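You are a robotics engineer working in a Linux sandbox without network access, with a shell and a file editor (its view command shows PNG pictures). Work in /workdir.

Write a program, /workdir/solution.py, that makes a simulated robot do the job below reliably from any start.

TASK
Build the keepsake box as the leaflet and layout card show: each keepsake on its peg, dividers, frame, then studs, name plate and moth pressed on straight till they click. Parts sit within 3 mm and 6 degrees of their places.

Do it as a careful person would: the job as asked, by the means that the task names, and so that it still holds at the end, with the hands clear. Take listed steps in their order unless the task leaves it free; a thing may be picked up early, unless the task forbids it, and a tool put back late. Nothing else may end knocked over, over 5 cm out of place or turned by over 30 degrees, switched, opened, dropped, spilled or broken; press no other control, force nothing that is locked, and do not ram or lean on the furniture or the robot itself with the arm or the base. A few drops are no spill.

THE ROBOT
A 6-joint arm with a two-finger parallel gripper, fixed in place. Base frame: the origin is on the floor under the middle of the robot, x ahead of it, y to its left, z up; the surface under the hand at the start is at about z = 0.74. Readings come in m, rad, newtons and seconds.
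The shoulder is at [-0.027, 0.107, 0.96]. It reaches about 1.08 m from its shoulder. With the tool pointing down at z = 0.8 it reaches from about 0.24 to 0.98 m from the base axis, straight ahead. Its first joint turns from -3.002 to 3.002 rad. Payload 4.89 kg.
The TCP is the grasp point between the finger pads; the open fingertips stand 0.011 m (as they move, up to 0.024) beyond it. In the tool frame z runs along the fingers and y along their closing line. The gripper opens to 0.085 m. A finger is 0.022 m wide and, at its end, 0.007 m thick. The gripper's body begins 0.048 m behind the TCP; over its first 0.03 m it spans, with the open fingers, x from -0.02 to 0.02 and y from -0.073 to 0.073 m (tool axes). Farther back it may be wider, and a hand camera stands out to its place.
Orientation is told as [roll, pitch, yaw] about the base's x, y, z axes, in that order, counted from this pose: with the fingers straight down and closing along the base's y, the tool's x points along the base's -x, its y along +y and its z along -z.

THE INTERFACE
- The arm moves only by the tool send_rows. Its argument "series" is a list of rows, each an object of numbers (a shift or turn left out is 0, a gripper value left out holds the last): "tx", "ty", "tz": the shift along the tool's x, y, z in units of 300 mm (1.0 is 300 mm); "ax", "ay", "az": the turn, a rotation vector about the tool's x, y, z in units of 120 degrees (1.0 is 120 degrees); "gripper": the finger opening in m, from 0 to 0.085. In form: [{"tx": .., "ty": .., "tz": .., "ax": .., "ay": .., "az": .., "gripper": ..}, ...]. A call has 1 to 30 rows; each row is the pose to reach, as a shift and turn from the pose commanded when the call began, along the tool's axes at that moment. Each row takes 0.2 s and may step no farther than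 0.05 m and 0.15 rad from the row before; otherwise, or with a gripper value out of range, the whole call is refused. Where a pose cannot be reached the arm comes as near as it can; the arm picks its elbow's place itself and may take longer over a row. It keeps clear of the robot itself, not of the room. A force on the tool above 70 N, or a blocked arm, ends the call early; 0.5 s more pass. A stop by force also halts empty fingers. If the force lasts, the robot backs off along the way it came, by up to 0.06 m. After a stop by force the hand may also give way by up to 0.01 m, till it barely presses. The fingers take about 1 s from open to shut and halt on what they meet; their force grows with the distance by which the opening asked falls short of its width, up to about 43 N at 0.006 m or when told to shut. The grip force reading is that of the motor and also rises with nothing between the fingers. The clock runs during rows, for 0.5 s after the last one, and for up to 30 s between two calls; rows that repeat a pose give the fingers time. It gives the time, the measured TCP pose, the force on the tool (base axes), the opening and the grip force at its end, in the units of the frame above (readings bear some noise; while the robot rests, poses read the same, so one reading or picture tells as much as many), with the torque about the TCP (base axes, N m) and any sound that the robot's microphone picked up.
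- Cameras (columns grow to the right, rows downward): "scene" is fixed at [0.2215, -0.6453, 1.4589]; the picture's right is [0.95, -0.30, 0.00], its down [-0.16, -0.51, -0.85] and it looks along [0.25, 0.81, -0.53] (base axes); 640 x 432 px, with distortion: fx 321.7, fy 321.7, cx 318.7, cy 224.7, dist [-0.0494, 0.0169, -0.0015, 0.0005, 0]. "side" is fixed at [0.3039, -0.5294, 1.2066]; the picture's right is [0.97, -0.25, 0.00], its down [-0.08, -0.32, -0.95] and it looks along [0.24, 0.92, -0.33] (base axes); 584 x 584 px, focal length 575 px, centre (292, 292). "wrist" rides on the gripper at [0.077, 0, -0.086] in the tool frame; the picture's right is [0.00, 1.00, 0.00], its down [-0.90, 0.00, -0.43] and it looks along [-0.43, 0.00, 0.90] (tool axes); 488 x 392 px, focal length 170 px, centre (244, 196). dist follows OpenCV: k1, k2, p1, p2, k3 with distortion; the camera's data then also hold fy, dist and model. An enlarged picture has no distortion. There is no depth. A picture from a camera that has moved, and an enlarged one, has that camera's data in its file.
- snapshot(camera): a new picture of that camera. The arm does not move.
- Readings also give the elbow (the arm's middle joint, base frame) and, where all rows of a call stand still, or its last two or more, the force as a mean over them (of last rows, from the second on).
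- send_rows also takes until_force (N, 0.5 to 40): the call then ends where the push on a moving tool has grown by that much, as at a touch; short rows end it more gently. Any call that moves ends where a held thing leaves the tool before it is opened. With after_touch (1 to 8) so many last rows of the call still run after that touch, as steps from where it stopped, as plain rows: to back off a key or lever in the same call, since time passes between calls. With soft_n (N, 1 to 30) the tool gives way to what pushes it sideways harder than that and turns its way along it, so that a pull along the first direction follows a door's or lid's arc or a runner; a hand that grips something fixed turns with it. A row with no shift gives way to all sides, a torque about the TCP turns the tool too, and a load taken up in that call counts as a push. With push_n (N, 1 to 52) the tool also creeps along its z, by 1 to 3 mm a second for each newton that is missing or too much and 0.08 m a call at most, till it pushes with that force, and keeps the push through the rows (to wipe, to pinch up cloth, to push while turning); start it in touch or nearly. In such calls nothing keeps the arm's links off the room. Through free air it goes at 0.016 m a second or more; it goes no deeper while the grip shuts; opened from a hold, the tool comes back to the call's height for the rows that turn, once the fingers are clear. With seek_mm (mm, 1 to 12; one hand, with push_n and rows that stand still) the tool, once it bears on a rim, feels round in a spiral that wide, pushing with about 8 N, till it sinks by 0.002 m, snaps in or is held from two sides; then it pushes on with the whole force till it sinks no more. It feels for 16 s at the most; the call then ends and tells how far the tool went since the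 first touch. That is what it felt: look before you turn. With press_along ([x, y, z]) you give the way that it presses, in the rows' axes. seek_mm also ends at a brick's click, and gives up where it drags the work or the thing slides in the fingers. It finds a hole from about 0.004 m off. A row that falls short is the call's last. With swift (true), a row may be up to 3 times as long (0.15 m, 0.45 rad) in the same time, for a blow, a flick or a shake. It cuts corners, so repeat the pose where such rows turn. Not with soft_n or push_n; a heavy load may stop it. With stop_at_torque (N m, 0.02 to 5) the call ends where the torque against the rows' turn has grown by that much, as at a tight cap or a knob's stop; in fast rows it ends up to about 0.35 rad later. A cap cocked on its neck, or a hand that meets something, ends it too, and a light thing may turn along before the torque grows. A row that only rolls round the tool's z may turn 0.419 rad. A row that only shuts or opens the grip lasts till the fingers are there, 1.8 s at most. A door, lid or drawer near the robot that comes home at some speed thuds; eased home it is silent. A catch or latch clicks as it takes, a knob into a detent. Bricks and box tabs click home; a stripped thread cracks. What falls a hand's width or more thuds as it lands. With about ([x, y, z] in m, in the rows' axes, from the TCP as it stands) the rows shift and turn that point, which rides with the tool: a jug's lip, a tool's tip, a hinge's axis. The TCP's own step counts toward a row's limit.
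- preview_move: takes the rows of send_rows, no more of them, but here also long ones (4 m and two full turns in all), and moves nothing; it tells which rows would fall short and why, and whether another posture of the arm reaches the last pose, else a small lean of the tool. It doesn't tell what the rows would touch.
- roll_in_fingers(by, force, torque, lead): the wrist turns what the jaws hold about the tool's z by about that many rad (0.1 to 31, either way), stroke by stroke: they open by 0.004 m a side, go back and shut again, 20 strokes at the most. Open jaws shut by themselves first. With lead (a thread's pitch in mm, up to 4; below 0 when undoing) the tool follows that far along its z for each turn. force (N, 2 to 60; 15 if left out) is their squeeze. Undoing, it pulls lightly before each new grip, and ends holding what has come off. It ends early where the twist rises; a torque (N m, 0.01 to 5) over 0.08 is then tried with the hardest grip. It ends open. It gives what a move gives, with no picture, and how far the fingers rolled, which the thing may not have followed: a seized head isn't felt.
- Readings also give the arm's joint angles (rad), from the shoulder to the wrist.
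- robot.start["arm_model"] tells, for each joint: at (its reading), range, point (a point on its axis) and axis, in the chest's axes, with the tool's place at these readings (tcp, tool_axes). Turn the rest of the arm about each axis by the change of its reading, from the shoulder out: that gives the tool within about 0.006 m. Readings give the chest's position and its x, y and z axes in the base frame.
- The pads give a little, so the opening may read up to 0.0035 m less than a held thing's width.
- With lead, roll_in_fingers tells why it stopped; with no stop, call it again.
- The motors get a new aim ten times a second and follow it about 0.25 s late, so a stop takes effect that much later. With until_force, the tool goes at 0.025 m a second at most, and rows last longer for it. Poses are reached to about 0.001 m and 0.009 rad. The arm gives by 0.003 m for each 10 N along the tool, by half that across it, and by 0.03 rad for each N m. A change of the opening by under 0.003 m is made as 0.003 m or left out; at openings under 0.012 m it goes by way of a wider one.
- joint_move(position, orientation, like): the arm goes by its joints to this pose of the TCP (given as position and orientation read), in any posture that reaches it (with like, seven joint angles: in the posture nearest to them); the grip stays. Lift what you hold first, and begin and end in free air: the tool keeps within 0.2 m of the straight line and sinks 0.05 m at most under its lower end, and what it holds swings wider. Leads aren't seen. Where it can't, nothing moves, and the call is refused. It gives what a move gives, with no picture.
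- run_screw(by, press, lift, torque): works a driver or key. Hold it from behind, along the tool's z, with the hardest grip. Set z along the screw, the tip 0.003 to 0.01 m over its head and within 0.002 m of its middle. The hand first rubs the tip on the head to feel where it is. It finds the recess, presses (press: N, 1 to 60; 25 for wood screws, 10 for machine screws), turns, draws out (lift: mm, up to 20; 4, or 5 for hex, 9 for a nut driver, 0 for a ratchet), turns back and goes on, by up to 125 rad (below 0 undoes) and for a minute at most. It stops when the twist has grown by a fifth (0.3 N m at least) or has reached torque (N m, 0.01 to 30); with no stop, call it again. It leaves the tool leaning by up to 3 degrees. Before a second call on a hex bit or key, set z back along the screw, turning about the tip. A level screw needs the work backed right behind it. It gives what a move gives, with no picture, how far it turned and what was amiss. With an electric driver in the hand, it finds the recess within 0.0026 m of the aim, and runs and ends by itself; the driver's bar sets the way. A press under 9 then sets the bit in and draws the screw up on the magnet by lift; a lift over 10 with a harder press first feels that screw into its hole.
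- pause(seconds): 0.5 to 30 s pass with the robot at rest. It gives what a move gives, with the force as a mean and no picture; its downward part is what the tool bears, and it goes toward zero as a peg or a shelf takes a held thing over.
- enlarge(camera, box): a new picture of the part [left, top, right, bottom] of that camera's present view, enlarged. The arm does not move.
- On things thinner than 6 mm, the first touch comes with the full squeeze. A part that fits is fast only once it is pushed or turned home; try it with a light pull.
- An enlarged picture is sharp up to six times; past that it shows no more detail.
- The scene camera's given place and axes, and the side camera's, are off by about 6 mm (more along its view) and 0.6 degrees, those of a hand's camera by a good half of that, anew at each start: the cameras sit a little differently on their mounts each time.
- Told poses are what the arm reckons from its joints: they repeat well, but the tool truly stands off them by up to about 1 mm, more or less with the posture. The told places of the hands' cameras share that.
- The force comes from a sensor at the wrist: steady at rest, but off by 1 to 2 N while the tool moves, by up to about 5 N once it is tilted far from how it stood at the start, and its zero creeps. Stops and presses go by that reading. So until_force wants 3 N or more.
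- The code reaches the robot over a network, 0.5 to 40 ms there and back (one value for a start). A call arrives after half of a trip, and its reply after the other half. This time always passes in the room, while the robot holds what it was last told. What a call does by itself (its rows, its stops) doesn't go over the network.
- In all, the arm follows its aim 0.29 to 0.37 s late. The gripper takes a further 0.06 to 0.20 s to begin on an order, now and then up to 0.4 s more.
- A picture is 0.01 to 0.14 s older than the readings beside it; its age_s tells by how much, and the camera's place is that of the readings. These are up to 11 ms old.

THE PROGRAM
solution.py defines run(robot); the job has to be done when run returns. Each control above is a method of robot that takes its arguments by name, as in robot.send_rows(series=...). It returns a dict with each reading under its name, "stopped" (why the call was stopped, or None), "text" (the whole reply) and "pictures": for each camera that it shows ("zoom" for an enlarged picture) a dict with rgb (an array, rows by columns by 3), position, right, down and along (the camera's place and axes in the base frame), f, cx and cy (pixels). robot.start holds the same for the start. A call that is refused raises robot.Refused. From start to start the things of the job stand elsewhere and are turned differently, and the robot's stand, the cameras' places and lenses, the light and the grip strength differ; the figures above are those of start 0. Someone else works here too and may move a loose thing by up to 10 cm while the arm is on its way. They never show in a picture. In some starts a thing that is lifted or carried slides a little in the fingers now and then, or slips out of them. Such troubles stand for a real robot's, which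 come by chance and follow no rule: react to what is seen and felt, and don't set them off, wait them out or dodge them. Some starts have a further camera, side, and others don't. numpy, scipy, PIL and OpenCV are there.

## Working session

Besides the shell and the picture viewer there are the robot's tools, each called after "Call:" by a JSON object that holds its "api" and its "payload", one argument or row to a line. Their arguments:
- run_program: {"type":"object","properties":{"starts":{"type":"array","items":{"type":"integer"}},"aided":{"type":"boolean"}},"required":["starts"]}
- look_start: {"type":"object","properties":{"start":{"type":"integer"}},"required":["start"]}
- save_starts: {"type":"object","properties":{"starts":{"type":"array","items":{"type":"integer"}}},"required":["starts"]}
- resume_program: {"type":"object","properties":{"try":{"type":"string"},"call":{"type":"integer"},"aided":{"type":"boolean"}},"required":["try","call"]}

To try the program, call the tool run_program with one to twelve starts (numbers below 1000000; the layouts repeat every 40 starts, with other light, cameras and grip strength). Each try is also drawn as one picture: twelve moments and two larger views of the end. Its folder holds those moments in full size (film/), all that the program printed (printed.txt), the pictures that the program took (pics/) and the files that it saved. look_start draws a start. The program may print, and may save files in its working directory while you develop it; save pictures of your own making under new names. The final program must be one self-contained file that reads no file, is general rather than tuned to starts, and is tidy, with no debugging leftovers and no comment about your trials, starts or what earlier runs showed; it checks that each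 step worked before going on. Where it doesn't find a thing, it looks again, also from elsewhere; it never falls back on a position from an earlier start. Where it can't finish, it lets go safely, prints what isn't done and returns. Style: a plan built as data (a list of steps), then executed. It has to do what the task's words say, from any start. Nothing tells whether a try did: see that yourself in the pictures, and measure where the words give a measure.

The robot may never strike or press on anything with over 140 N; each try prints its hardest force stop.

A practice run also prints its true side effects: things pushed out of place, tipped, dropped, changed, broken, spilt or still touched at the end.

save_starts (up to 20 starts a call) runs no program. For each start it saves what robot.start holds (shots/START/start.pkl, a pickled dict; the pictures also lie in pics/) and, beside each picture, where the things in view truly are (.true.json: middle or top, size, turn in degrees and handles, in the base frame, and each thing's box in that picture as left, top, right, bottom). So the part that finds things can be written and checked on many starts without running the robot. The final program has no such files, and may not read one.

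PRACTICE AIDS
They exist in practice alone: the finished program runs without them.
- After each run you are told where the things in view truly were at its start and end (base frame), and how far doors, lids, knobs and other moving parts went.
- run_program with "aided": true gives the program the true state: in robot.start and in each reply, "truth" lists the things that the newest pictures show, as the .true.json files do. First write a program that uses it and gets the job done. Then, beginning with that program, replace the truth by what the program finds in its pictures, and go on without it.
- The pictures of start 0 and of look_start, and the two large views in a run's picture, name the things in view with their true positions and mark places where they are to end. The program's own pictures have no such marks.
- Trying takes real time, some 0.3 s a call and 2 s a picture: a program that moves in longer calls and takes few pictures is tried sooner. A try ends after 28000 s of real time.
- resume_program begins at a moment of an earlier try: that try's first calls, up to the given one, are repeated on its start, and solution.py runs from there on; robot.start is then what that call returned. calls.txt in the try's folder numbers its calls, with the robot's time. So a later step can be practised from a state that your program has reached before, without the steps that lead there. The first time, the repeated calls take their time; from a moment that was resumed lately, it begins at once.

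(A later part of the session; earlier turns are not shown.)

```bash
cd /workdir && cat dev/p1_core.py
```

```text
"""Builds the keepsake box with the hand's camera and the wrist's force sensor.

Lengths are in mm and angles in rad. The box's axes: x along its length, y from its
label toward the leaflet, z up from the middle of its underside.
"""
from contextlib import suppress
from copy import copy
from dataclasses import dataclass, field
from functools import cached_property, lru_cache
from itertools import permutations, product

import cv2
import numpy as np
from scipy.spatial import ConvexHull
from scipy.spatial.transform import Rotation

X, Y, Z = np.eye(3)
DEG = np.pi / 180


class Trouble(Exception):
    """A step did not go as it should; it can be tried again."""


class Stuck(Exception):
    """A step cannot be done."""


# ---------------------------------------------------------------- geometry

def turn(vector):
    return Rotation.from_rotvec(vector).as_matrix()


def rotvec(matrix):
    return Rotation.from_matrix(matrix).as_rotvec()


def wrap(angle, period=2 * np.pi):
    return (angle + period / 2) % period - period / 2


def unit(v):
    return v / np.maximum(np.linalg.norm(v, axis=-1, keepdims=True), 1e-9)


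def level(angle):
    """The level direction at this bearing."""
    return np.array([np.cos(angle), np.sin(angle), 0.0])


def bearing(v):
    return np.arctan2(v[1], v[0])


def apart(a, b):
    """The distance between two points, seen from above."""
    return np.hypot(a[0] - b[0], a[1] - b[1])


class Pose:
    """A place p and axes R. `a @ b` chains poses or maps points."""

    def __init__(self, p=(0, 0, 0), R=None):
        self.p = np.array(p, float)
        self.R = np.eye(3) if R is None else R

    def __matmul__(self, other):
        if isinstance(other, Pose):
            return Pose(self @ other.p, self.R @ other.R)
        return np.asarray(other, float) @ self.R.T + self.p

    def __add__(self, shift):
        return Pose(self.p + shift, self.R)

    def inv(self):
        return Pose(-self.R.T @ self.p, self.R.T)

    def at_height(self, z):
        return Pose((self.p[0], self.p[1], z), self.R)

    @property
    def yaw(self):
        return bearing(self.R[:, 0])

    @property
    def tilt(self):
        return np.arccos(np.clip(self.R[2, 2], -1, 1))


def flat(p, yaw=0.0):
    return Pose(p, turn(yaw * Z))


@dataclass
class Block:
    """A cuboid whose upright edges may be rounded."""
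    pose: Pose
    half: np.ndarray
    radius: float = 0.0

    def moved(self, pose):
        return Block(pose @ self.pose, self.half, self.radius)

    def corners(self):
        return self.pose @ (np.array(list(product((-1, 1), repeat=3))) * self.half)

    def skin(self, pitch):
        """Points all over its surface."""
        ticks = [np.linspace(-1, 1, int(np.ceil(2 * h / pitch)) + 1) for h in self.half]
        grid = np.stack(np.meshgrid(*ticks), -1).reshape(-1, 3)
        points = grid[np.abs(grid).max(1) > 0.999] * self.half
        if self.radius:
            core = np.clip(points[:, :2], self.radius - self.half[:2], self.half[:2] - self.radius)
            over = points[:, :2] - core
            length = np.maximum(np.linalg.norm(over, axis=1, keepdims=True), self.radius)
            points[:, :2] = core + over * self.radius / length
        return self.pose @ points

    def distance(self, points):
        """How far the points are outside it (below 0 inside)."""
        q = np.abs((points - self.pose.p) @ self.pose.R) - self.half
        side = outside(q[..., 0] + self.radius, q[..., 1] + self.radius) - self.radius
        return outside(side, q[..., 2])


def outside(a, b):
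    return np.hypot(np.maximum(a, 0), np.maximum(b, 0)) + np.minimum(np.maximum(a, b), 0)


def block(xs, ys, zs, radius=0.0):
    spans = np.array([xs, ys, zs], float)
    return Block(Pose(spans.mean(1)), np.ptp(spans, axis=1) / 2, radius)


def post(x, y, radius, zs):
    return block((x - radius, x + radius), (y - radius, y + radius), zs, radius)


# ---------------------------------------------------------------- the arm and its hand

DOWN = np.diag([-1.0, 1.0, -1.0])
SHOULDER = np.array([60.0, 0.0, 960.0])
ARM_LENGTH, ARM_OFFSET, WRIST_OFFSET, HAND_LENGTH = 812.0, 134.0, 100.0, 242.0
ROLL_LIMIT = 2.95
CAMERA = Pose((77, 0, -87), np.array([[0, 1, 0], [-0.9027, 0, -0.4303], [-0.4303, 0, 0.9027]]).T)
WIDEST = 85.0


def tool_axes(yaw, lean=0.0, side=0.0):
    """The tool's axes; a lean swings the fingertips away from the camera's side."""
    return Rotation.from_euler("xyz", (side, -lean, yaw)).as_matrix() @ DOWN


def wrist_joints(pose):
    """The middles of the wrist's three joints at this tool pose, from the hand back."""
    last = pose.p - HAND_LENGTH * pose.R[:, 2]
    swing = bearing(last - SHOULDER) - np.arcsin(min(1.0, ARM_OFFSET / apart(last, SHOULDER)))
    left = level(swing + np.pi / 2)
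    middle = last + WRIST_OFFSET * unit(np.cross(left, pose.R[:, 2]))
    return np.array([last, middle, middle - ARM_OFFSET * left])


def posture(pose):
    """The arm's bearing, its stretch and the wrist's roll at this tool pose."""
    last, middle, first = wrist_joints(pose)
    link = middle - last
    return (bearing(middle - first) - np.pi / 2, np.linalg.norm(first - SHOULDER),
            np.arctan2(-link @ pose.R[:, 1], link @ pose.R[:, 0]))


def reachable(pose):
    _, stretch, roll = posture(pose)
    return 250 < stretch < ARM_LENGTH and abs(roll) < ROLL_LIMIT


def within_reach(pose):
    """The pose, drawn toward the robot as far as it has to be."""
    for _ in range(4):
        pose += -max(0.0, posture(pose)[1] - ARM_LENGTH) * level(bearing(pose.p - SHOULDER))
    return pose


def tip_length(gap):
    """How far the fingertips stand beyond the tool point."""
    return np.interp(gap, (0, 24, 40, 62, 85), (23.5, 23.5, 22.2, 17.8, 10.4))


def finger_blocks(gap):
    """Both fingers at this opening, in the tool's axes."""
    tip, inner = tip_length(gap), gap / 2
    blocks = []
    for s in (-1, 1):
        blocks += [block((-11, 11), (s * inner, s * (inner + 7.5)), (tip - 38, tip)),
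                   block((-11, 11), (s * inner, s * (inner + 13.5)), (tip - 38, tip - 6)),
                   block((-19, 19), (s * inner, s * (inner + 16)), (tip - 56, tip - 38)),
                   block((-14, 14), (s * inner, s * (inner + 34)), (tip - 56, tip - 43)),
                   block((-20, 20), (s * 8, s * (inner / 2 + 44)), (-60, tip - 56))]
    return blocks


BODY_BLOCKS = [block((-20, 20), (-72, 72), (-100, -48)),
               post(0, 0, 39, (-280, -100)),
               block((-56, -30), (-22, 22), (-124, -83)),
               Block(CAMERA @ Pose((0, 0, -14)), np.array([15.0, 14.0, 13.0]))]


def path(start, goal, step):
    """Poses from start to goal; they stay within the reach of the arm and of its wrist."""
    angles = []
    for pose in (start, goal):
        side, pitch, yaw = Rotation.from_matrix(pose.R @ DOWN).as_euler("xyz")
        swing = posture(pose)[0]
        angles.append(np.array([swing + wrap(yaw - swing), -pitch, side]))
    change = angles[1] - angles[0]
    count = max(1, int(np.ceil(max(np.linalg.norm(goal.p - start.p) / step, np.abs(change).sum() / 0.14))))
    while True:
        poses = [within_reach(Pose(start.p + (goal.p - start.p) * t, tool_axes(*(angles[0] + change * t))))
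                 for t in np.arange(1, count + 1) / count]
        if all(np.linalg.norm(b.p - a.p) < 48 for a, b in zip([start] + poses, poses)):
            return poses
        count += 1


class Hand:
    """Moves the tool to poses in the base frame and keeps the latest readings."""

    def __init__(self, robot):
        self.robot, self.clicks, self.holding = robot, 0, False
        self.read(robot.start)
        self.aim = self.pose

    def read(self, reply):
        self.pose = Pose(1000 * np.array(reply["position"]),
                         Rotation.from_euler("xyz", reply["orientation"]).as_matrix() @ DOWN)
        self.gap = 1000 * reply["finger_gap"]
        self.force = np.array(reply["ft_force"])
        self.clicks += "snap" in reply["text"] or "click" in reply["text"]
        self.stopped = reply["stopped"]
        if self.holding and (self.gap < 1.2 or "left the tool" in reply["text"]):
            self.holding, self.stopped = False, "the part slipped out"

    def send(self, poses, gap=None, **options):
        """Runs through the poses; False if the robot stopped on the way."""
        for first in range(0, len(poses), 20):
            part = poses[first:first + 20]
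            rows = []
            for pose in part:
                step = self.aim.inv() @ pose
                values = np.r_[step.p / 300, rotvec(step.R) / (120 * DEG)]
                rows.append(dict(zip(("tx", "ty", "tz", "ax", "ay", "az"), map(float, values))))
                if gap is not None:
                    rows[-1]["gripper"] = float(gap) / 1000
            try:
                self.read(self.robot.send_rows(series=rows, **options))
            except self.robot.Refused as reason:
                raise Trouble("a move was refused: %s" % reason) from reason
            miss = part[-1].inv() @ self.pose
            give = 6 + 0.4 * np.linalg.norm(self.force)
            far_off = np.linalg.norm(miss.p) > give or np.linalg.norm(rotvec(miss.R)) > 0.1
            if far_off and not self.stopped and part[-1] is not self.aim:
                self.stopped = "the arm fell short"
            self.aim = self.pose if self.stopped else part[-1]
            if self.stopped:
                return False
        return True

    def move(self, *goals, step=40, gap=None):
        """Goes straight from goal to goal, in rows of this length."""
        poses = [self.aim]
        for goal in goals:
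            poses += path(poses[-1], goal, step)
        if not self.send(poses[1:] + poses[-1:], gap):
            raise Trouble("a move was stopped: " + self.stopped)

    def settle(self, goal):
        """Goes to the goal exactly. The arm ignores very small steps, so it comes from aside."""
        for _ in range(3):
            aside = Pose(goal.p + 3 * Z, turn(0.025 * Z) @ goal.R)
            self.move(aside, aside, goal)
            self.aim = self.pose
            miss = goal.inv() @ self.pose
            if np.linalg.norm(miss.p) < 0.5 and np.linalg.norm(rotvec(miss.R)) < 0.004:
                break

    def feel(self, goal, force, step=5):
        """Goes slowly toward the goal; True if it met this force before it got there."""
        if self.send(path(self.aim, goal, step), until_force=force):
            return False
        if "force" not in self.stopped:
            raise Trouble("a move was stopped: " + self.stopped)
        return True

    def seek(self):
        """Feels round in a small spiral till what the tool bears on lets it sink."""
        held = self.holding
        self.read(self.robot.send_rows(series=[{"tz": 0.0}] * 5, push_n=8, seek_mm=3))
        self.aim = self.pose
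        if held and not self.holding:
            raise Trouble(self.stopped)

    def ease(self):
        """Takes the pressure off whatever the tool bears on."""
        if np.linalg.norm(self.aim.p - self.pose.p) > 1:
            self.move(self.pose)

    def grip(self, gap):
        """Opens the fingers to this gap; with 0 they shut on what is between them."""
        self.holding = False
        self.send([self.aim], gap)
        self.holding = gap == 0 and self.gap > 2


# ---------------------------------------------------------------- the hand's camera

PICTURE = np.array([488.0, 392.0])
FOCAL = 169.5


class View:
    """One picture with the place it was taken from."""

    def __init__(self, picture, hand, eye):
        self.eye, self.tool, self.gap = eye, hand.pose, hand.gap
        axes = np.array([picture["right"], picture["down"], picture["along"]]).T
        self.told = Pose(1000 * np.array(picture["position"]), turn(rotvec(axes)))
        self.f = picture["f"]
        self.centre = np.array([picture["cx"], picture["cy"]]) - 0.5
        self.rgb = picture["rgb"]
        self.smooth = cv2.GaussianBlur(self.rgb.astype(np.float32), (0, 0), 0.8)
        self.open = np.ones(self.rgb.shape[:2], np.uint8)
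        for part in finger_blocks(hand.gap) + BODY_BLOCKS[:1]:
            self.cover(Block(self.tool @ part.pose, part.half + 1.0).corners())

    @property
    def pose(self):
        return self.told @ self.eye.error

    def cover(self, corners):
        """Marks what lies behind this convex body as hidden."""
        hull = cv2.convexHull(np.clip(self.project(corners), -3e4, 3e4).astype(np.int32))
        cv2.fillConvexPoly(self.open, hull, 0)

    def project(self, points):
        pose = self.pose
        q = (np.asarray(points) - pose.p) @ pose.R
        return self.centre + self.f * q[..., :2] / np.maximum(q[..., 2:], 1.0)

    def scale(self, point):
        """Pixels to a mm at this point."""
        pose = self.pose
        return self.f / max((point - pose.p) @ pose.R[:, 2], 1.0)

    def sample(self, uv, image=None):
        uv, image = np.asarray(uv, np.float32), self.smooth if image is None else image
        shape = uv.shape[:-1] + image.shape[2:]
        if uv.size == 0:
            return np.zeros(shape, image.dtype)
        return cv2.remap(image, uv.reshape(-1, uv.shape[-2], 2), None, cv2.INTER_LINEAR).reshape(shape)

    def sees(self, uv):
        return self.sample(uv, self.open) > 0

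    def edges(self, uv, normals, reach, key=None):
        """The strongest edge along each normal within reach. With a key, the colour
        weighted by it has to fall along the normal."""
        steps = np.linspace(-1, 1, 2 * int(min(reach, 15) * 2 + 2) + 1) * (reach + 1)
        line = uv[:, None] + steps[:, None] * normals[:, None]
        along = normals[:, None, ::-1] * (1, -1)
        colours = sum(self.sample(line + k * along) for k in (-1.2, 0, 1.2)) / 3
        fall = (colours[:, :-2] - colours[:, 2:]) / (steps[2] - steps[0])
        strength = np.linalg.norm(fall, axis=2) if key is None else fall @ unit(np.array(key, float))
        steps = steps[1:-1]
        best = 1 + np.argmax((strength * np.exp(-0.5 * (steps / reach) ** 2))[:, 1:-1], 1)
        a, b, c = (strength[np.arange(len(uv)), best + k] for k in (-1, 0, 1))
        peak = np.clip(0.5 * (a - c) / np.minimum(a - 2 * b + c, -1e-6), -1, 1)
        offset = steps[best] + peak * (steps[1] - steps[0])
        seen = self.sees(line).all(1)
        return uv + offset[:, None] * normals, seen, seen & (b > 2.5) & (b >= a) & (b >= c)


@dataclass
class Sheet:
    """A level grid of square cells around a pose, to see pictures from above."""
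    pose: Pose
    size: tuple
    cell: float

    def point(self, column, row):
        shape = np.array(self.size) // self.cell
        x, y = (column - (shape[0] - 1) / 2) * self.cell, (row - (shape[1] - 1) / 2) * self.cell
        return self.pose @ np.stack([x, y, np.zeros_like(x)], -1)

    def points(self):
        return self.point(*np.meshgrid(*(np.arange(s // self.cell) for s in self.size)))

    def value(self, image, point):
        """What an image on this grid holds at the point; 0 beyond the grid."""
        column, row = ((self.pose.inv() @ point)[:2] + np.array(self.size) / 2) // self.cell
        return image[int(row), int(column)] if 0 <= row < image.shape[0] and 0 <= column < image.shape[1] else 0

    def seen_from(self, view, image):
        """An image on this grid as the view would show it."""
        corners = np.array(list(product((0.0, 9.0), repeat=2)))
        inside = corners + ((self.pose.inv() @ view.pose.p)[:2] + np.array(self.size) / 2) / self.cell
        warp = cv2.getPerspectiveTransform(np.float32(inside), np.float32(view.project(self.point(*inside.T))))
        return cv2.warpPerspective(image, warp, view.open.shape[::-1])

    def draw(self, view):
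        """The view's colours on the grid, and which cells it shows."""
        uv = view.project(self.points())
        return view.sample(uv), view.sample(uv, cv2.erode(view.open, np.ones((3, 3)), borderValue=0)) > 0


class Eye:
    """The hand's camera; `error` is how it truly sits, counted from how it is told."""

    def __init__(self, robot, hand):
        self.robot, self.hand = robot, hand
        self.error = Pose()

    def wide(self):
        return View(self.robot.snapshot(camera="wrist")["pictures"]["wrist"], self.hand, self)

    def close(self, points):
        """An enlarged picture that takes in these points."""
        q = (self.hand.pose @ CAMERA @ self.error).inv() @ np.array(points)
        uv = np.clip(PICTURE / 2 + FOCAL * q[:, :2] / np.maximum(q[:, 2:], 1.0), 0, PICTURE)
        half = PICTURE / 2 * np.clip((np.ptp(uv, axis=0) / PICTURE).max(), 1 / 6, 0.98)
        middle = np.clip((uv.min(0) + uv.max(0)) / 2, half, PICTURE - half)
        box = [float(v) for v in np.r_[middle - half, middle + half]]
        return View(self.robot.enlarge(camera="wrist", box=box)["pictures"]["zoom"], self.hand, self)

    def near(self, point, radius):
        return self.close(point + radius * np.r_[np.eye(3)[:2], -np.eye(3)[:2]])


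def camera_at(point, axes):
    """The tool pose with these axes that puts the camera at this point."""
    return Pose(point - axes @ CAMERA.p, axes)
```

```bash
cd /workdir && cat dev/p5_bench.py dev/p8_build.py
```

```text
# ---------------------------------------------------------------- what stands on the table

TALLEST = 30.0


def clearance(points, blocks, enough=20.0):
    """The least distance from the points to the blocks, up to `enough`."""
    low, high = points.min(0), points.max(0)
    for b in blocks:
        extent = np.abs(b.pose.R) @ b.half + max(enough, 0)
        if (b.pose.p - extent < high).all() and (b.pose.p + extent > low).all():
            enough = min(enough, b.distance(points).min())
    return enough


BODY_POINTS = np.vstack([b.skin(12) for b in BODY_BLOCKS])


@lru_cache(maxsize=None)
def hand_points(gap):
    return np.vstack([b.skin(3.5 if b.pose.p[2] > -15 else 6) for b in finger_blocks(gap)] + [BODY_POINTS])


class Bench:
    """The box, what is built into it so far, and all else that was seen on the table.
    `seat` is where the part in work is to go."""

    def __init__(self, box, table_tone):
        self.box, self.table_tone = box, table_tone
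        self.z = box.p[2]
        self.sheet = Sheet(box @ Pose((0, 120, 0)), (1400, 800), 2.0)
        self.bare = self.top = self.elbow_room = self.rack = self.seat = None
        self.boards, self.built, self.loose, self.blobs = [], [], [], []

    def rack_blocks(self):
        return [block((-23, 23), (-68, 68), (0, 14)).moved(self.rack)] if self.rack else []

    def known_blocks(self, without=None):
        parts = [b for part in self.built + self.loose if part is not without for b in part.blocks()]
        return self.boards + [b.moved(self.box) for b in BOX_BLOCKS] + self.rack_blocks() + parts

    def blocks(self, without=None):
        return self.known_blocks(without) + [b.block() for b in self.blobs]

    def room(self, tool, gap, blocks, enough=6.0):
        """The hand's clearance at this pose; far below 0 if the arm cannot get there or lift from there."""
        if not (reachable(tool) and reachable(tool + 25 * Z)):
            return -99.0
        points, joints = tool @ hand_points(round(gap)), wrist_joints(tool)
        if points[:, 2].min() < self.z - 1 or joints[:, 2].min() < self.z + 80 or clearance(joints, blocks, 75) < 75:
            return -99.0
        return clearance(points, blocks, enough)

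    def headroom(self, points):
        """How high the lowest of the points is over whatever is, or may be put, under or near it."""
        tops = np.vstack([b.skin(6) for b in self.blocks() if b.corners()[:, 2].max() > self.z + TALLEST])
        cells = [tuple(((p[:, :2] - self.box.p[:2]) // 6 + 200).astype(int).clip(0, 399).T) for p in (tops, points)]
        heights = np.full((400, 400), self.z + TALLEST)
        np.maximum.at(heights, cells[0], tops[:, 2])
        return (points[:, 2] - cv2.dilate(heights, disc(3))[cells[1]]).min()

    def afloat(self, points):
        """How far a thing with these points is from resting on the table or on anything known."""
        return abs(min(points[:, 2].min() - self.z, max(0.0, clearance(points, self.known_blocks()) - 1)))

    def map_out(self, views):
        """Finds the table, the leaflet, the card, the rack and the frame in wide views."""
        self.bare, differs = overview(self.sheet, views, self.table_tone)
        self.top = cv2.fillConvexPoly(np.zeros_like(self.bare), cv2.convexHull(cv2.findNonZero(self.bare)), 1)
        self.elbow_room = cv2.distanceTransform(self.bare, cv2.DIST_L2, 3) * self.sheet.cell
        self.boards = find_boards(self.sheet, self.bare, differs)
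        yaws = np.arange(0, 180, 3) * DEG
        if self.rack is None:
            rack, score = spot(self.sheet, np.clip(differs[..., 1], 0, 0.6), rack_pattern, 120, yaws)
            self.rack = rack if score > 0.55 else None
        if not any(part.kind is FRAME for part in self.built):
            frame, score = spot(self.sheet, tealness(differs), frame_pattern, 165, yaws)
            self.loose = [part for part in self.loose if part.kind is not FRAME] + [Part(FRAME, frame)] * (score > 0.6)

    def scan(self, view, middle, size):
        """Renews the list of small things in the part of the table that the view shows."""
        sheet = Sheet(flat((*middle[:2], self.z + 10), self.box.yaw), size, 1.0)
        colours, shown = sheet.draw(view)
        differs, stands_out = against_table(colours, shown, self.table_tone, sheet.cell)
        hidden = Body([Block(b.pose, b.half + 2.5).corners() for b in self.known_blocks()]).mask(view, Pose())
        hidden = view.sample(view.project(sheet.points()), hidden) > 0
        found = [b for b in find_blobs(view, sheet, differs, stands_out & ~hidden, shown) if self.on_table(b.pose.p)]
        well_inside = cv2.erode(shown.astype(np.uint8), disc(42), borderValue=0)
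        in_view = well_inside > cv2.dilate(hidden.astype(np.uint8), disc(16))
        for old in self.blobs[:]:
            twin = min(found, key=lambda new: apart(new.pose.p, old.pose.p), default=None)
            if twin and apart(twin.pose.p, old.pose.p) < 14:
                twin.is_not = old.is_not
                self.blobs.remove(old)
            elif sheet.value(in_view, old.pose.p):
                self.blobs.remove(old)
        pawn_built = any(part.kind is PAWN for part in self.built)
        self.blobs = [b for b in self.blobs + found if not (pawn_built and b.is_dull)]

    def in_box(self, points):
        """Which of the points lie within the box's walls, well under its rim."""
        return (np.abs(self.box.inv() @ points) < (95, 75, RIM - 8)).all(-1)

    def on_table(self, point):
        """Whether bare table was seen on both sides of the point, one way or the other."""
        sides = [[any(self.sheet.value(self.bare, point + s * d * way) for d in range(12, 60, 4)) for s in (-1, 1)]
                 for way in self.box.R.T[:2]]
        return np.sum(sides) >= 2

    def is_free(self, points, blocks, margin):
        """Whether there is bare table under the points and for this far round them."""
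        return (all(self.sheet.value(self.elbow_room, point) > margin for point in points)
                and clearance(points, blocks, margin) >= margin)

    def free_spots(self, near, radius):
        """Places with bare table all round that the hand can reach turned any way, the nearest first."""
        blocks = self.blocks()
        tall = [b for b in blocks if b.corners()[:, 2].max() > self.z + 40]
        spots = [p for p in self.sheet.points()[::12, ::12].reshape(-1, 3)
                 if 480 < apart(p, SHOULDER) < 830 and self.is_free(p[None] + 5 * Z, blocks, radius)
                 and clearance(p[None] + 50 * Z, tall, 62) >= 62]
        return sorted(spots, key=lambda p: apart(p, near))


# ---------------------------------------------------------------- building

TRIES = 14


class Builder(Handler):
    """Carries out the steps of the plan."""

    clicks_before = 0

    def do(self, step):
        """Tries the step till it has worked."""
        self.record_box()
        self.astray, self.missed, self.clicks_before, trouble = None, [], self.hand.clicks, None
        for _ in range(TRIES):
            try:
                if trouble:
                    self.free_hand()
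                    trouble = None
                part = self.attempt(step)
                if part:
                    return self.bench.built.append(part)
            except Trouble as new:
                trouble = new
                print("%s: %s" % (step.kind.name, trouble))
        raise Stuck(str(trouble or "it could not be set upright"))

    def attempt(self, step):
        """One try at the step. Gives the part once it is fitted; None if it could only be moved."""
        seat = self.bench.seat = self.bench.box @ step.seat
        seats = step.kind.poses_like(seat)
        part = self.find(step.kind)
        self.astray = part.middle
        if part.sits_at(seat):
            self.bench.loose.remove(part)
            part.pose = flat((*part.pose.p[:2], seat.p[2]), part.pose.yaw)
        else:
            grip, seat = self.choose_grip(part, self.grips_for(part), seats)
            if grip is None:
                return self.shove(part)
            self.pick(part, grip)
            if grip.topples and abs(self.hand.gap - grip.width) < 1.5:
                self.topple()
                seat = self.regrip(seats)
            if seat is None:
                self.missed.append(self.taken_at)
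                return self.set_aside()
            part = step.place(self, seat)
        if step.press:
            self.press_home(part)
        return part

    def free_hand(self):
        """After a trouble: lifts the hand clear and puts down what it still holds."""
        hand, bench = self.hand, self.bench
        if self.held and not hand.holding:
            self.astray, self.held = self.carried().middle, None
        bench.loose = [part for part in bench.loose
                       if self.astray is None or apart(part.middle, self.astray) > 5 or self.held]
        hand.ease()
        hand.move(within_reach(hand.aim.at_height(max(hand.aim.p[2] + 20, bench.z + 120))), step=15)
        if self.held:
            put_down = self.set_aside if self.held.kind in SMALL_KINDS or self.grip.down is not None else self.put_back
            put_down()

    def give_up(self):
        """Lets go of whatever is held as safely as it can, and takes the hand away."""
        hand = self.hand
        if self.held:
            with suppress(Exception):
                self.free_hand()
        if self.held:
            with suppress(Trouble):
                hand.feel(hand.aim.at_height(self.bench.z), 4)
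                self.let_go()
        with suppress(Trouble):
            hand.move(within_reach(hand.aim.at_height(max(hand.aim.p[2], TABLE + 250))))

    def check_hold(self):
        """Measures how far the held part has slid down in the fingers."""
        part = self.carried()
        view = self.eye.close(np.r_[part.corners(6), part.corners(6) - 12 * Z])
        seeds = [part.pose + -slid * Z for slid in range(0, 17, 2)]
        pose, share = best_fit([view], part.kind.shape, seeds, FREE[[2]], (1.0, 0.7))
        slid = part.pose.p[2] - pose.p[2] if share > 0.2 else 0.0
        if abs(slid) > 1.5:
            self.held.pose = self.hand.pose.inv() @ pose
        if slid > 6:
            raise Trouble("it slid in the fingers")

    def aim_at_tip(self, seat, shape, height):
        """Brings the held part over a peg or pin, as the camera sees that. Gives the seat as measured."""
        tool = (seat + (height + 24) * Z) @ self.held.pose.inv()
        travel = self.travel_round if self.held.kind in CAPS else self.travel
        travel(tool + tool.R @ (4 - self.held.corners()[:, 0].max(), 0, 0))
        self.check_hold()
        tip = seat + height * Z
        view = self.eye.near(tip.p, 14)
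        view.cover(self.carried().corners())
        found, share = best_fit([view], shape, around(tip, 1.5), SLIDE, (1.5, 0.8, 0.5))
        if share > 0.4 and apart(found.p, tip.p) < 3.5:
            seat += found.p - tip.p
        self.hand.settle((seat + (height + 10) * Z) @ self.held.pose.inv())
        return seat

    def lower(self, seat, force):
        """Lowers the held part toward the seat till it bears on something. Gives its height over the seat."""
        self.hand.feel((seat + -4 * Z) @ self.held.pose.inv(), force)
        return self.carried().pose.p[2] - seat.p[2]

    def thread_on(self, seat, shape, height):
        """Puts the hole of the held part on a peg or pin, feeling for it if need be. Gives the seat as measured."""
        seat = self.aim_at_tip(seat, shape, height)
        if self.lower(seat, 5) > height - 3:
            self.hand.seek()
            pose = self.carried().pose
            if pose.p[2] - seat.p[2] > height - 3:
                raise Trouble("it does not go on")
            self.held.pose = self.hand.pose.inv() @ Pose((*seat.p[:2], pose.p[2]), pose.R)
        return seat

    def confirm(self, kind, seat, proud=0.0):
        """Looks whether a part of this kind sits at the seat, or up to `proud` over it, and gives it."""
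        for height in sorted({0.0, proud}):
            pose, share = self.measure(Part(kind, seat + height * Z))
            part = Part(kind, pose.at_height(seat.p[2]))
            if share >= 0.3 and part.sits_at(seat):
                return part
        raise Trouble("it is not seen in its place")

    def set_on_peg(self, seat):
        """Puts the held keepsake down over its peg."""
        kind = self.held.kind
        seat = self.thread_on(seat, PEG, PEG_TOP - FLOOR)
        if self.carried().pose.p[2] - seat.p[2] > 1.5:
            self.lower(seat, 12)
        self.let_go()
        return self.confirm(kind, seat)

    def rest_on_rim(self, seat):
        """Levels the held divider on the rim beside its grooves, and measures it and the box
        there. Gives the seat as measured."""
        hand, bench, held = self.hand, self.bench, self.held
        rest = seat @ Pose((0, 9, RIM - FLOOR))
        self.travel((rest + 18 * Z) @ held.pose.inv())
        if self.lower(rest + -3 * Z, 8) < -2:
            raise Trouble("it does not span the box")
        pose = self.carried().pose
        part = Part(held.kind, flat((*pose.p[:2], rest.p[2]), pose.yaw))
        view = self.eye.close(bench.box @ BOX_CORNERS)
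        view.cover(part.corners(1.5))
        box, share = fit([view], BOX_RIM, bench.box, STAY_LEVEL, (3, 1.5, 1.0))
        if share > 0.5:
            box = box.at_height(bench.z)
            seat, bench.box = box @ bench.box.inv() @ seat, box
        along = part.pose.R[:, 0] * np.sign(part.pose.R[:, 0] @ hand.pose.R[:, 0])
        end = part.pose.p + held.kind.blocks[0].half[0] * along
        view = self.eye.close(end + np.array(list(product((-9, 9), (-9, 9), (0, 31)))))
        outline = Body(held.kind.shape.pieces, pitch=0.3)
        pose, share = fit([view], outline, part.pose, SLIDE, (3, 1.5, 0.7))
        held.pose = hand.pose.inv() @ (pose if share > 0.5 else part.pose)
        return seat

    def slide_into_grooves(self, seat):
        """Lowers the held divider into its grooves; it is in once it has gone down to the floor."""
        hand, held = self.hand, self.held
        for along, across in ((0, 0), (0, 0), (0.7, 0), (-0.7, 0), (0, 0.6), (0, -0.6)):
            seat = self.rest_on_rim(seat)
            target = seat @ Pose((along, across, 0))
            hand.move(hand.aim + 5 * Z)
            hand.settle((target + (RIM - FLOOR + 4) * Z) @ held.pose.inv())
            if self.lower(target, 8) < 2:
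                self.let_go()
                return Part(held.kind, seat)
            hand.move((target + (RIM + 22) * Z) @ held.pose.inv(), step=10)
        raise Trouble("it does not go into its grooves")

    def lay_on_pins(self, seat):
        """Measures the frame in the fingers and lowers it over the six pins."""
        hand, held = self.hand, self.held
        for _ in range(3):
            self.travel((seat + (PIN_TOP - RIM + 14) * Z) @ held.pose.inv())
            part = self.carried()
            pose, share = fit([self.eye.close(part.corners(10))], FRAME.shape, part.pose, FREE, (6, 3, 1.5, 0.8))
            if share > 0.4:
                held.pose = hand.pose.inv() @ pose
            hand.settle((seat + (PIN_TOP - RIM + 6) * Z) @ held.pose.inv())
            if self.lower(seat, 10) < 5:
                self.let_go()
                return self.confirm(FRAME, seat)
        raise Trouble("it does not go down over the pins")

    def set_on_pin(self, seat):
        """Leaves the held stud, name plate or moth sitting on its pin."""
        kind = self.held.kind
        seat = self.thread_on(seat, PIN, PIN_TOP - FRAME_TOP)
        self.let_go()
        return self.confirm(kind, seat, proud=4.0)

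    def press_home(self, part):
        """Presses a cap that sits on its pin straight down with the shut fingertips, till it clicks."""
        hand = self.hand
        top = Pose(part.pose.p + (part.kind.height + tip_length(0)) * Z, tool_axes(hand.aim.yaw + np.pi))
        for _ in range(3):
            if hand.clicks == self.clicks_before:
                self.travel(top + 30 * Z)
                hand.grip(0)
                hand.move(top + 12 * Z)
                hand.feel(top + -3 * Z, 4)
                while hand.clicks == self.clicks_before and hand.force[2] < 52 and hand.aim.p[2] > top.p[2] - 36:
                    hand.move(hand.aim + -4 * Z)
                hand.move(top + 25 * Z, step=10)
        if hand.clicks == self.clicks_before:
            raise Trouble("it does not click")


@dataclass
class Step:
    """Take a part of this kind and place it at this seat, which is given in the box's axes."""
    kind: Kind
    seat: Pose
    place: callable
    press: bool = False


CARD = {51: (REEL, THIMBLE, BEAD), 0: (PAWN, FLOWER, BELL), -51: (ACORN, PULL, BOBBIN)}
PLAN = [
    *(Step(kind, flat((x, y, FLOOR)), Builder.set_on_peg)
      for y, row in CARD.items() for x, kind in zip((-64, 0, 64), row)),
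    *(Step(LONG, flat((0, y, FLOOR)), Builder.slide_into_grooves) for y in (25.5, -25.5)),
    *(Step(SHORT, flat((x, 0, FLOOR), np.pi / 2), Builder.slide_into_grooves) for x in (-32, 32)),
    Step(FRAME, flat((0, 0, RIM)), Builder.lay_on_pins),
    *(Step(STUD, flat((x, y, FRAME_TOP)), Builder.set_on_pin, press=True) for y in (80, -80) for x in (-100, 100)),
    Step(PLATE, flat((0, -80, FRAME_TOP)), Builder.set_on_pin, press=True),
    Step(MOTH, flat((0, 80, FRAME_TOP)), Builder.set_on_pin, press=True),
]


def run(robot):
    builder, left = Builder(robot), list(PLAN)
    try:
        builder.get_bearings()
        builder.survey()
        while left:
            builder.do(left[0])
            left.pop(0)
        builder.record_box()
        print("The keepsake box is built.")
    except Exception as reason:
        builder.give_up()
        names = ", ".join(step.kind.name for step in left)
        print("Stopped, as %s. Not done: %s." % (reason, names or "taking the hand away"))
```

```bash
cd /workdir && cat dev/shim.py dev/t_drop.py dev/t_4.py dev/sm.sh; ls -la runs/041_start170 runs/041_start160
```

```text
# ======== dev shim
import pickle as _pk, sys as _sys, time as _time, functools as _ft
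_VIEWS=[]; _TAG=['']; _CALLS=[0]; _T=[0.0]; _STEP=['']
np.set_printoptions(precision=2,suppress=True,linewidth=170)
def _log(*a):
    with open('log.txt','a') as f: print('[%d|%.0f]'%(_CALLS[0],_T[0]),*a,file=f)
def _dump(name,d):
    with open(name,'ab') as f: _pk.dump(d,f)
def _caller():
    f=_sys._getframe(2); out=[]
    while f and len(out)<2:
        if f.f_code.co_name not in ('close','near','wide','w','best_fit','<genexpr>','<dictcomp>','<listcomp>','_fit','_best','fine_fit'): out.append(f.f_code.co_name)
        f=f.f_back
    return '<'.join(out)
_vi=View.__init__
def _init(self,picture,hand,eye):
    _vi(self,picture,hand,eye); self.n=len(_VIEWS)
    _dump('views.pkl',dict(tag=_TAG[0] or _STEP[0]+' '+_caller(),pic={k:(cv2.imencode('.png',v)[1] if k=='rgb' else v) for k,v in picture.items()},p=hand.pose.p,R=hand.pose.R,gap=hand.gap,ep=eye.error.p,eR=eye.error.R))
    _VIEWS.append(1)
View.__init__=_init
def _name(shape):
    for k,v in globals().items():
        if v is shape or (isinstance(v,Kind) and v.shape is shape):
            if not k.startswith('_'): return k
_f0,_b0,_in=fit,best_fit,[0]
def _note(views,shape,seed,r):
    d=views[0].tool.R.T@(r[0].p-seed.p)
    _log('   fit v%d %s %s share %.2f d(tool) %s dyaw %.2f'%(views[0].n,_caller(),_name(shape),r[1],d,wrap(r[0].yaw-seed.yaw)/DEG),'up %.1f'%(np.arccos(np.clip(r[0].R[2,2],-1,1))/DEG) if r[0].R[2,2]<0.99999 else '')
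    _dump('fits.pkl',dict(v=views[0].n,shape=_name(shape),p=r[0].p,R=r[0].R,sp=seed.p,sR=seed.R,share=r[1],who=_caller()))
def _fit(views,shape,pose,*a,**k):
    r=_f0(views,shape,pose,*a,**k)
    if not _in[0]: _note(views,shape,pose,r)
    return r
def _best(views,shape,poses,*a,**k):
    _in[0]+=1
    try: r=_b0(views,shape,poses,*a,**k)
    finally: _in[0]-=1
    _note(views,shape,poses[0],r); return r
fit,best_fit=_fit,_best
class _Robot:
    def __init__(s,r): s.r=r; s.start=r.start; s.Refused=r.Refused
    def __getattr__(s,n):
        def w(**k):
            o=getattr(s.r,n)(**k); _CALLS[0]+=1; _T[0]=o.get('time_s',_T[0])
            if 'short' in o['text']: _log('   TEXT',o['text'][:400])
            if n=='send_rows' and (o['stopped'] or 'heard' in o['text'] or 'until_force' in k or abs(o['ft_force'][2])>3):
                _log('   rows',len(k['series']),{a:b for a,b in k.items() if a!='series'},'z %.1f'%(o['position'][2]*1000),'gap %.1f'%(o['finger_gap']*1000),'F',np.array(o['ft_force']),(o['stopped'] or '').replace('stopped in ','')[:32],o['text'][o['text'].find('heard'):][:40].split('\n')[0] if 'heard' in o['text'] else '')
            return o
        return w
def _wrap(cls,name,before=None,after=None):
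    if not hasattr(cls,name): return
    f=getattr(cls,name)
    @_ft.wraps(f)
    def w(self,*a,**k):
        if before: before(self,*a,**k)
        try: r=f(self,*a,**k)
        except Trouble as e:
            if not hasattr(e,'told'): e.told=1; _log('!! TROUBLE in',name,e)
            raise
        if after: after(self,r,*a,**k)
        return r
    setattr(cls,name,w)
import io as _io, os as _os
class _P(_pk.Pickler):
    def persistent_id(s,o):
        if isinstance(o,_Robot): return ('robot',)
        if isinstance(o,Kind): return ('kind',_name(o.shape))
        if isinstance(o,View): return ('view',getattr(o,'src',None),o.n)
        if isinstance(o,type) and globals().get(o.__name__) is o and o.__module__==Pose.__module__: return ('cls',o.__name__)
def _state(s,why):
    try:
        f=_io.BytesIO(); _P(f).dump(s); _dump('state.pkl',dict(call=_CALLS[0],why=why,step=_NSTEP[0],data=f.getvalue()))
    except Exception as e: _log('no state',repr(e))
def _each(name):
    with open(name,'rb') as f:
        while True:
            try: yield _pk.load(f)
            except EOFError: return
def _restore(run,call,robot=None):
    d=[q for q in _each('/workdir/runs/%s/state.pkl'%run) if q['call']==call][0]; made=[]; cache={}
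    class U(_pk.Unpickler):
        def persistent_load(s,i):
            if i[0]=='robot': return robot
            if i[0] in('kind','cls'): return globals()[i[1]]
            src=i[1] or run
            if src not in cache: cache[src]=list(_each('/workdir/runs/%s/views.pkl'%src))
            q=cache[src][i[2]]; v=View.__new__(View); h=type('H',(),dict(pose=Pose(q['p'],q['R']),gap=q['gap'])); e=type('E',(),dict(error=Pose(q['ep'],q['eR'])))
            _vi(v,dict(q['pic'],rgb=cv2.imdecode(q['pic']['rgb'],1)),h,e); v.src,v.n=src,i[2]; return v
    _CALLS[0]=call
    return U(_io.BytesIO(d['data'])).load(),d
_NSTEP=[-1]
def _b_do(s,step):
    _NSTEP[0]=[i for i,q in enumerate(PLAN) if q is step][0]
    _STEP[0]=step.kind.name.split()[0]; _log('== STEP',_NSTEP[0],step.kind.name,'real %.0f'%(_time.time()-_t0)); _state(s,'do')
def _pp(b,part): return '%s tilt %.0f pit %.0f yaw %.0f'%(np.round(b.box.inv()@part.middle),part.pose.tilt/DEG,np.arcsin(part.pose.R[2,0])/DEG,wrap(part.pose.yaw-b.box.yaw)/DEG)
def _located(name):
    f=globals()[name]
    def w(views,kind,where,bench):
        _in[0]+=1; t=_time.time()
        try: r=f(views,kind,where,bench)
        finally: _in[0]-=1
        _log('  ',name,'v%d-%d'%(views[0].n,views[-1].n),_pp(bench,r[0]),'score %.2f'%r[1],'cpu %.0f'%(_time.time()-t))
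        for v in views: _dump('fits.pkl',dict(v=v.n,shape=_name(kind.shape),p=r[0].pose.p,R=r[0].pose.R,share=r[1],who=name))
        try:
            g=_io.BytesIO(); _P(g).dump((views,kind,where,bench)); _dump('cases.pkl',dict(call=_CALLS[0],name=name,data=g.getvalue()))
        except Exception as e: _log('no case',repr(e))
        return r
    globals()[name]=w
_t0=_time.time()
if 'Builder' in globals():
    _located('locate_small'); _located('locate_big')
    _wrap(Builder,'do',_b_do,lambda s,r,st:_log('   ->',(s.bench.box.inv()@s.bench.built[-1].pose).p))
    _wrap(Builder,'get_bearings',after=lambda s,r:(_pk.dump(dict(p=s.bench.box.p,R=s.bench.box.R,ep=s.eye.error.p,eR=s.eye.error.R,tone=s.bench.table_tone),open('box2.pkl','wb')),_log('box',s.bench.box.p,s.bench.box.yaw/DEG,s.eye.error.p,_os.getcwd(),_os.path.isdir('/workdir/runs'))))
    _wrap(Builder,'survey',after=lambda s,r:_log('survey',len(s.bench.blobs),'blobs',len(s.bench.boards)//2,'boards',s.bench.rack is not None,[p.kind.name for p in s.bench.loose]))
    _wrap(Builder,'find',after=lambda s,r,*a:_log('  found',_pp(s.bench,r)))
    _wrap(Builder,'choose_grip',after=lambda s,r,part,*a:_log('  NO GRIP -> RESCUE by shove') if r[0] is None else _log('  grip cost %.1f'%r[0].cost,r[0].pose.p,'w %.1f'%r[0].width,'lean %.0f'%(np.arccos(np.clip(-r[0].tool(part.pose).R[2,2],-1,1))/DEG),'rock %.0f'%(r[0].rock/DEG),'play %.0f'%r[0].play,'seat',r[1] is not None,'' if r[0].down is None else 'RESCUE then %.0f -> tilt %.0f'%(np.arccos(np.clip(-r[0].down[2,2],-1,1))/DEG,Pose(R=r[0].down@r[0].pose.R.T).tilt/DEG)))
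    _wrap(Builder,'pick',after=lambda s,r,*a:_log('  held gap %.1f'%s.hand.gap,s.held.pose.p,'nominal',s.grip.pose.inv().p))
    _wrap(Builder,'lower',after=lambda s,r,*a:_log('  lower -> %.1f'%r))
    _wrap(Builder,'free_hand',before=lambda s:(_log('   free_hand'),_state(s,'free_hand')))
    _wrap(Builder,'examine_small',before=lambda s,k,l,c:_log('   lead',s.bench.box.inv()@l))
    _wrap(Hand,'seek',before=lambda s:_log('   SEEK'))
    for _n in ('set_aside','put_back','look_round','topple','regrip','search_everywhere','shove'): _wrap(Builder,_n,before=lambda s,*a,_n=_n,**k:_log('  ',_n))
    for _n in ('rest_on_rim','slide_into_grooves','lay_on_pins','press_home','check_hold','thread_on','confirm','travel','let_go'): _wrap(Builder,_n)
    _run=run
    def run(robot):
        _run(_Robot(robot)); _log('END real %.0f'%(_time.time()-_t0))
# ======== practice of the recovery: lets parts fall on purpose
def _dropper(step,rng,p_box,tilts):
    place=step.place; done=[0]
    def w(self,seat):
        if done[0]: return place(self,seat)
        done[0]=1; h=self.hand; box=self.bench.box; kind=self.held.kind
        for _ in range(200):
            if rng.random()<p_box: pt=box@(rng.uniform(-75,75),rng.uniform(-55,55),0) if kind in SMALL_KINDS else seat.p+rng.normal(size=3)*15
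            else: t=rng.uniform(0.0,0.7); pt=h.pose.p*(1-t)+seat.p*t
            if kind in CAPS and (np.abs(box.inv()@pt)[:2]<(150,130)).all(): continue
            a=rng.choice(tilts)*DEG
            R=(turn(rng.normal()*0.3*Z)@h.aim.R@turn(a*X*rng.choice([-1,1]))) if kind not in SMALL_KINDS or rng.random()<0.3 else h.aim.R@turn(-a*Y*np.sign(1))
            if kind in SMALL_KINDS and (R@CAMERA.p)[2]<50: R=h.aim.R@turn(a*Y)
            tool=Pose(pt-R@self.held.middle,R)
            pts=np.vstack([hand_points(round(h.gap+20))[::5]]+[b.skin(6) for b in self.held.blocks()])
            tool=tool+(12-self.bench.headroom(tool@pts))*Z
            if self.bench.room(tool,h.gap+20,self.bench.blocks())>=6: break
        self.travel(tool); _log('  FORCED DROP at',_pp(self.bench,self.carried()))
        h.grip(min(85,h.gap+20)); h.grip(0); h.holding=False
        raise Trouble('forced drop')
    step.place=w
def _go(b,steps):
    for i in steps:
        if i-steps[0]-len([p for p in b.bench.built][steps[0]:])>=2: break
        try: b.do(PLAN[i])
        except Stuck as e:
            print('SKIP',PLAN[i].kind.name,e); _log('SKIP',e)
            if b.held: b.give_up()
    b.record_box(); _log('END real %.0f'%(_time.time()-_t0)); print('built',len(b.bench.built),'clicks',b.hand.clicks)
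def _resume(robot,run_,call):
    r=_Robot(robot); b,d=_restore(run_,call,r); aim=b.hand.aim; b.hand.read(robot.start); _NSTEP[0]=d['step']
    if d['why']=='free_hand':
        rb=Builder.record_box; first=[1]; astray=b.astray
        def rec(s):
            if not first[0]: return rb(s)
            first[0]=0
        Builder.record_box=rec
        fd=Builder.find; once=[1]
        def find(s,k):
            if once[0]: once[0]=0; s.astray=astray; raise Trouble('resumed')
            return fd(s,k)
        Builder.find=find
    return b,d['step']
# ======== practice of the recovery: lets parts fall on the move, at random moments after the lift
def run(robot):
    b=Builder(_Robot(robot)); b.get_bearings(); b.survey()
    rng=np.random.default_rng(int(abs(b.bench.box.p[0])*1000)); left=[None]; count={}
    close_on=Builder.close_on; send=Hand.send
    def _close(s,part,grip):
        left[0]=None; close_on(s,part,grip); n=count.get(_NSTEP[0],0)
        if rng.random()<(0.55,0.2,0)[min(n,2)]: left[0]=int(rng.uniform(1,42))
    def _send(h,poses,gap=None,**o):
        if left[0] is None or not h.holding or gap is not None or o: return send(h,poses,gap,**o)
        if left[0]>=len(poses): left[0]-=len(poses); return send(h,poses,gap,**o)
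        k=left[0]; left[0]=None; count[_NSTEP[0]]=count.get(_NSTEP[0],0)+1
        if k>0 and not send(h,poses[:k]): return False
        _log('  FORCED DROP at',_pp(b.bench,b.carried())); h.holding=False
        rest=(poses[k:]+poses[-1:]*3)[:4]; send(h,rest,min(85,max(13,h.gap+12))); send(h,[h.aim+20*Z]); send(h,[h.aim],0)
        h.holding=False; h.stopped='the part slipped out (forced)'; return False
    Builder.close_on=_close; Hand.send=_send
    import builtins; pr=builtins.print
    globals()['print']=lambda *a,**k: pr(*a,**k) if 'file' in k or 'forced' not in str(a) else None
    _go(b,range(20)); print('drops',sum(count.values()))
#!/bin/bash
# sm.sh run [start]: what happened, in short
for f in /workdir/runs/$1_start${2:-*}; do echo "#### $(basename $f)"; grep "STEP\|TROUBLE\|FORCED\|locate_\|RESCUE\|SKIP\|END\|SEEK\|survey \|topple\|everywhere\|no state\|no case" $f/log.txt | grep -v "fit v" | sed -e 's/; the commanded pose.*//' -e 's/stopped in //' -e 's/  */ /g' -e 's/|[0-9]*\]/]/' -e 's/grip cost \([0-9.]*\) \[[^]]*\]/grip \1/' -e 's/ rock 0//' -e 's/ seat False//' -e 's/ real [0-9]*//' -e 's/\.\([0-9]\)[0-9]* /.\1 /g' | cut -c1-120; done
runs/041_start160:
total 313812
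drwxr-xr-x   4 agent agent      4096 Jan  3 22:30 .
drwxr-xr-x 131 agent agent      4096 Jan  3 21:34 ..
-rw-r--r--   1 agent agent       539 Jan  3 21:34 box2.pkl
-rw-r--r--   1 agent agent     34721 Jan  1  1970 calls.txt
-rw-r--r--   1 agent agent 118453471 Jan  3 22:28 cases.pkl
drwxr-xr-x   2 agent agent      4096 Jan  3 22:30 film
-rw-r--r--   1 agent agent   1470827 Jan  1  1970 film.png
-rw-r--r--   1 agent agent    282139 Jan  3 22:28 fits.pkl
-rw-r--r--   1 agent agent     63436 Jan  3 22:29 log.txt
drwxr-xr-x   2 agent agent     40960 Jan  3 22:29 pics
-rw-r--r--   1 agent agent       987 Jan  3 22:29 printed.txt
-rw-r--r--   1 agent agent    120068 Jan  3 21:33 solution.py
-rw-r--r--   1 agent agent  86219526 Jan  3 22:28 state.pkl
-rw-r--r--   1 agent agent 114594472 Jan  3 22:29 views.pkl

runs/041_start170:
total 172244
drwxr-xr-x   4 agent agent     4096 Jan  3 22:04 .
drwxr-xr-x 131 agent agent     4096 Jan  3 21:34 ..
-rw-r--r--   1 agent agent      539 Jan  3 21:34 box2.pkl
-rw-r--r--   1 agent agent    15048 Jan  1  1970 calls.txt
-rw-r--r--   1 agent agent 45936142 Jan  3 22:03 cases.pkl
drwxr-xr-x   2 agent agent     4096 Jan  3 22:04 film
-rw-r--r--   1 agent agent  1464943 Jan  1  1970 film.png
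-rw-r--r--   1 agent agent    68220 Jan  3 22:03 fits.pkl
-rw-r--r--   1 agent agent    16201 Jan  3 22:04 log.txt
drwxr-xr-x   2 agent agent    20480 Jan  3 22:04 pics
-rw-r--r--   1 agent agent      951 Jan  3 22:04 printed.txt
-rw-r--r--   1 agent agent   120068 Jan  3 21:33 solution.py
-rw-r--r--   1 agent agent 47359006 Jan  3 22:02 state.pkl
-rw-r--r--   1 agent agent 81328673 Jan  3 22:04 views.pkl
```

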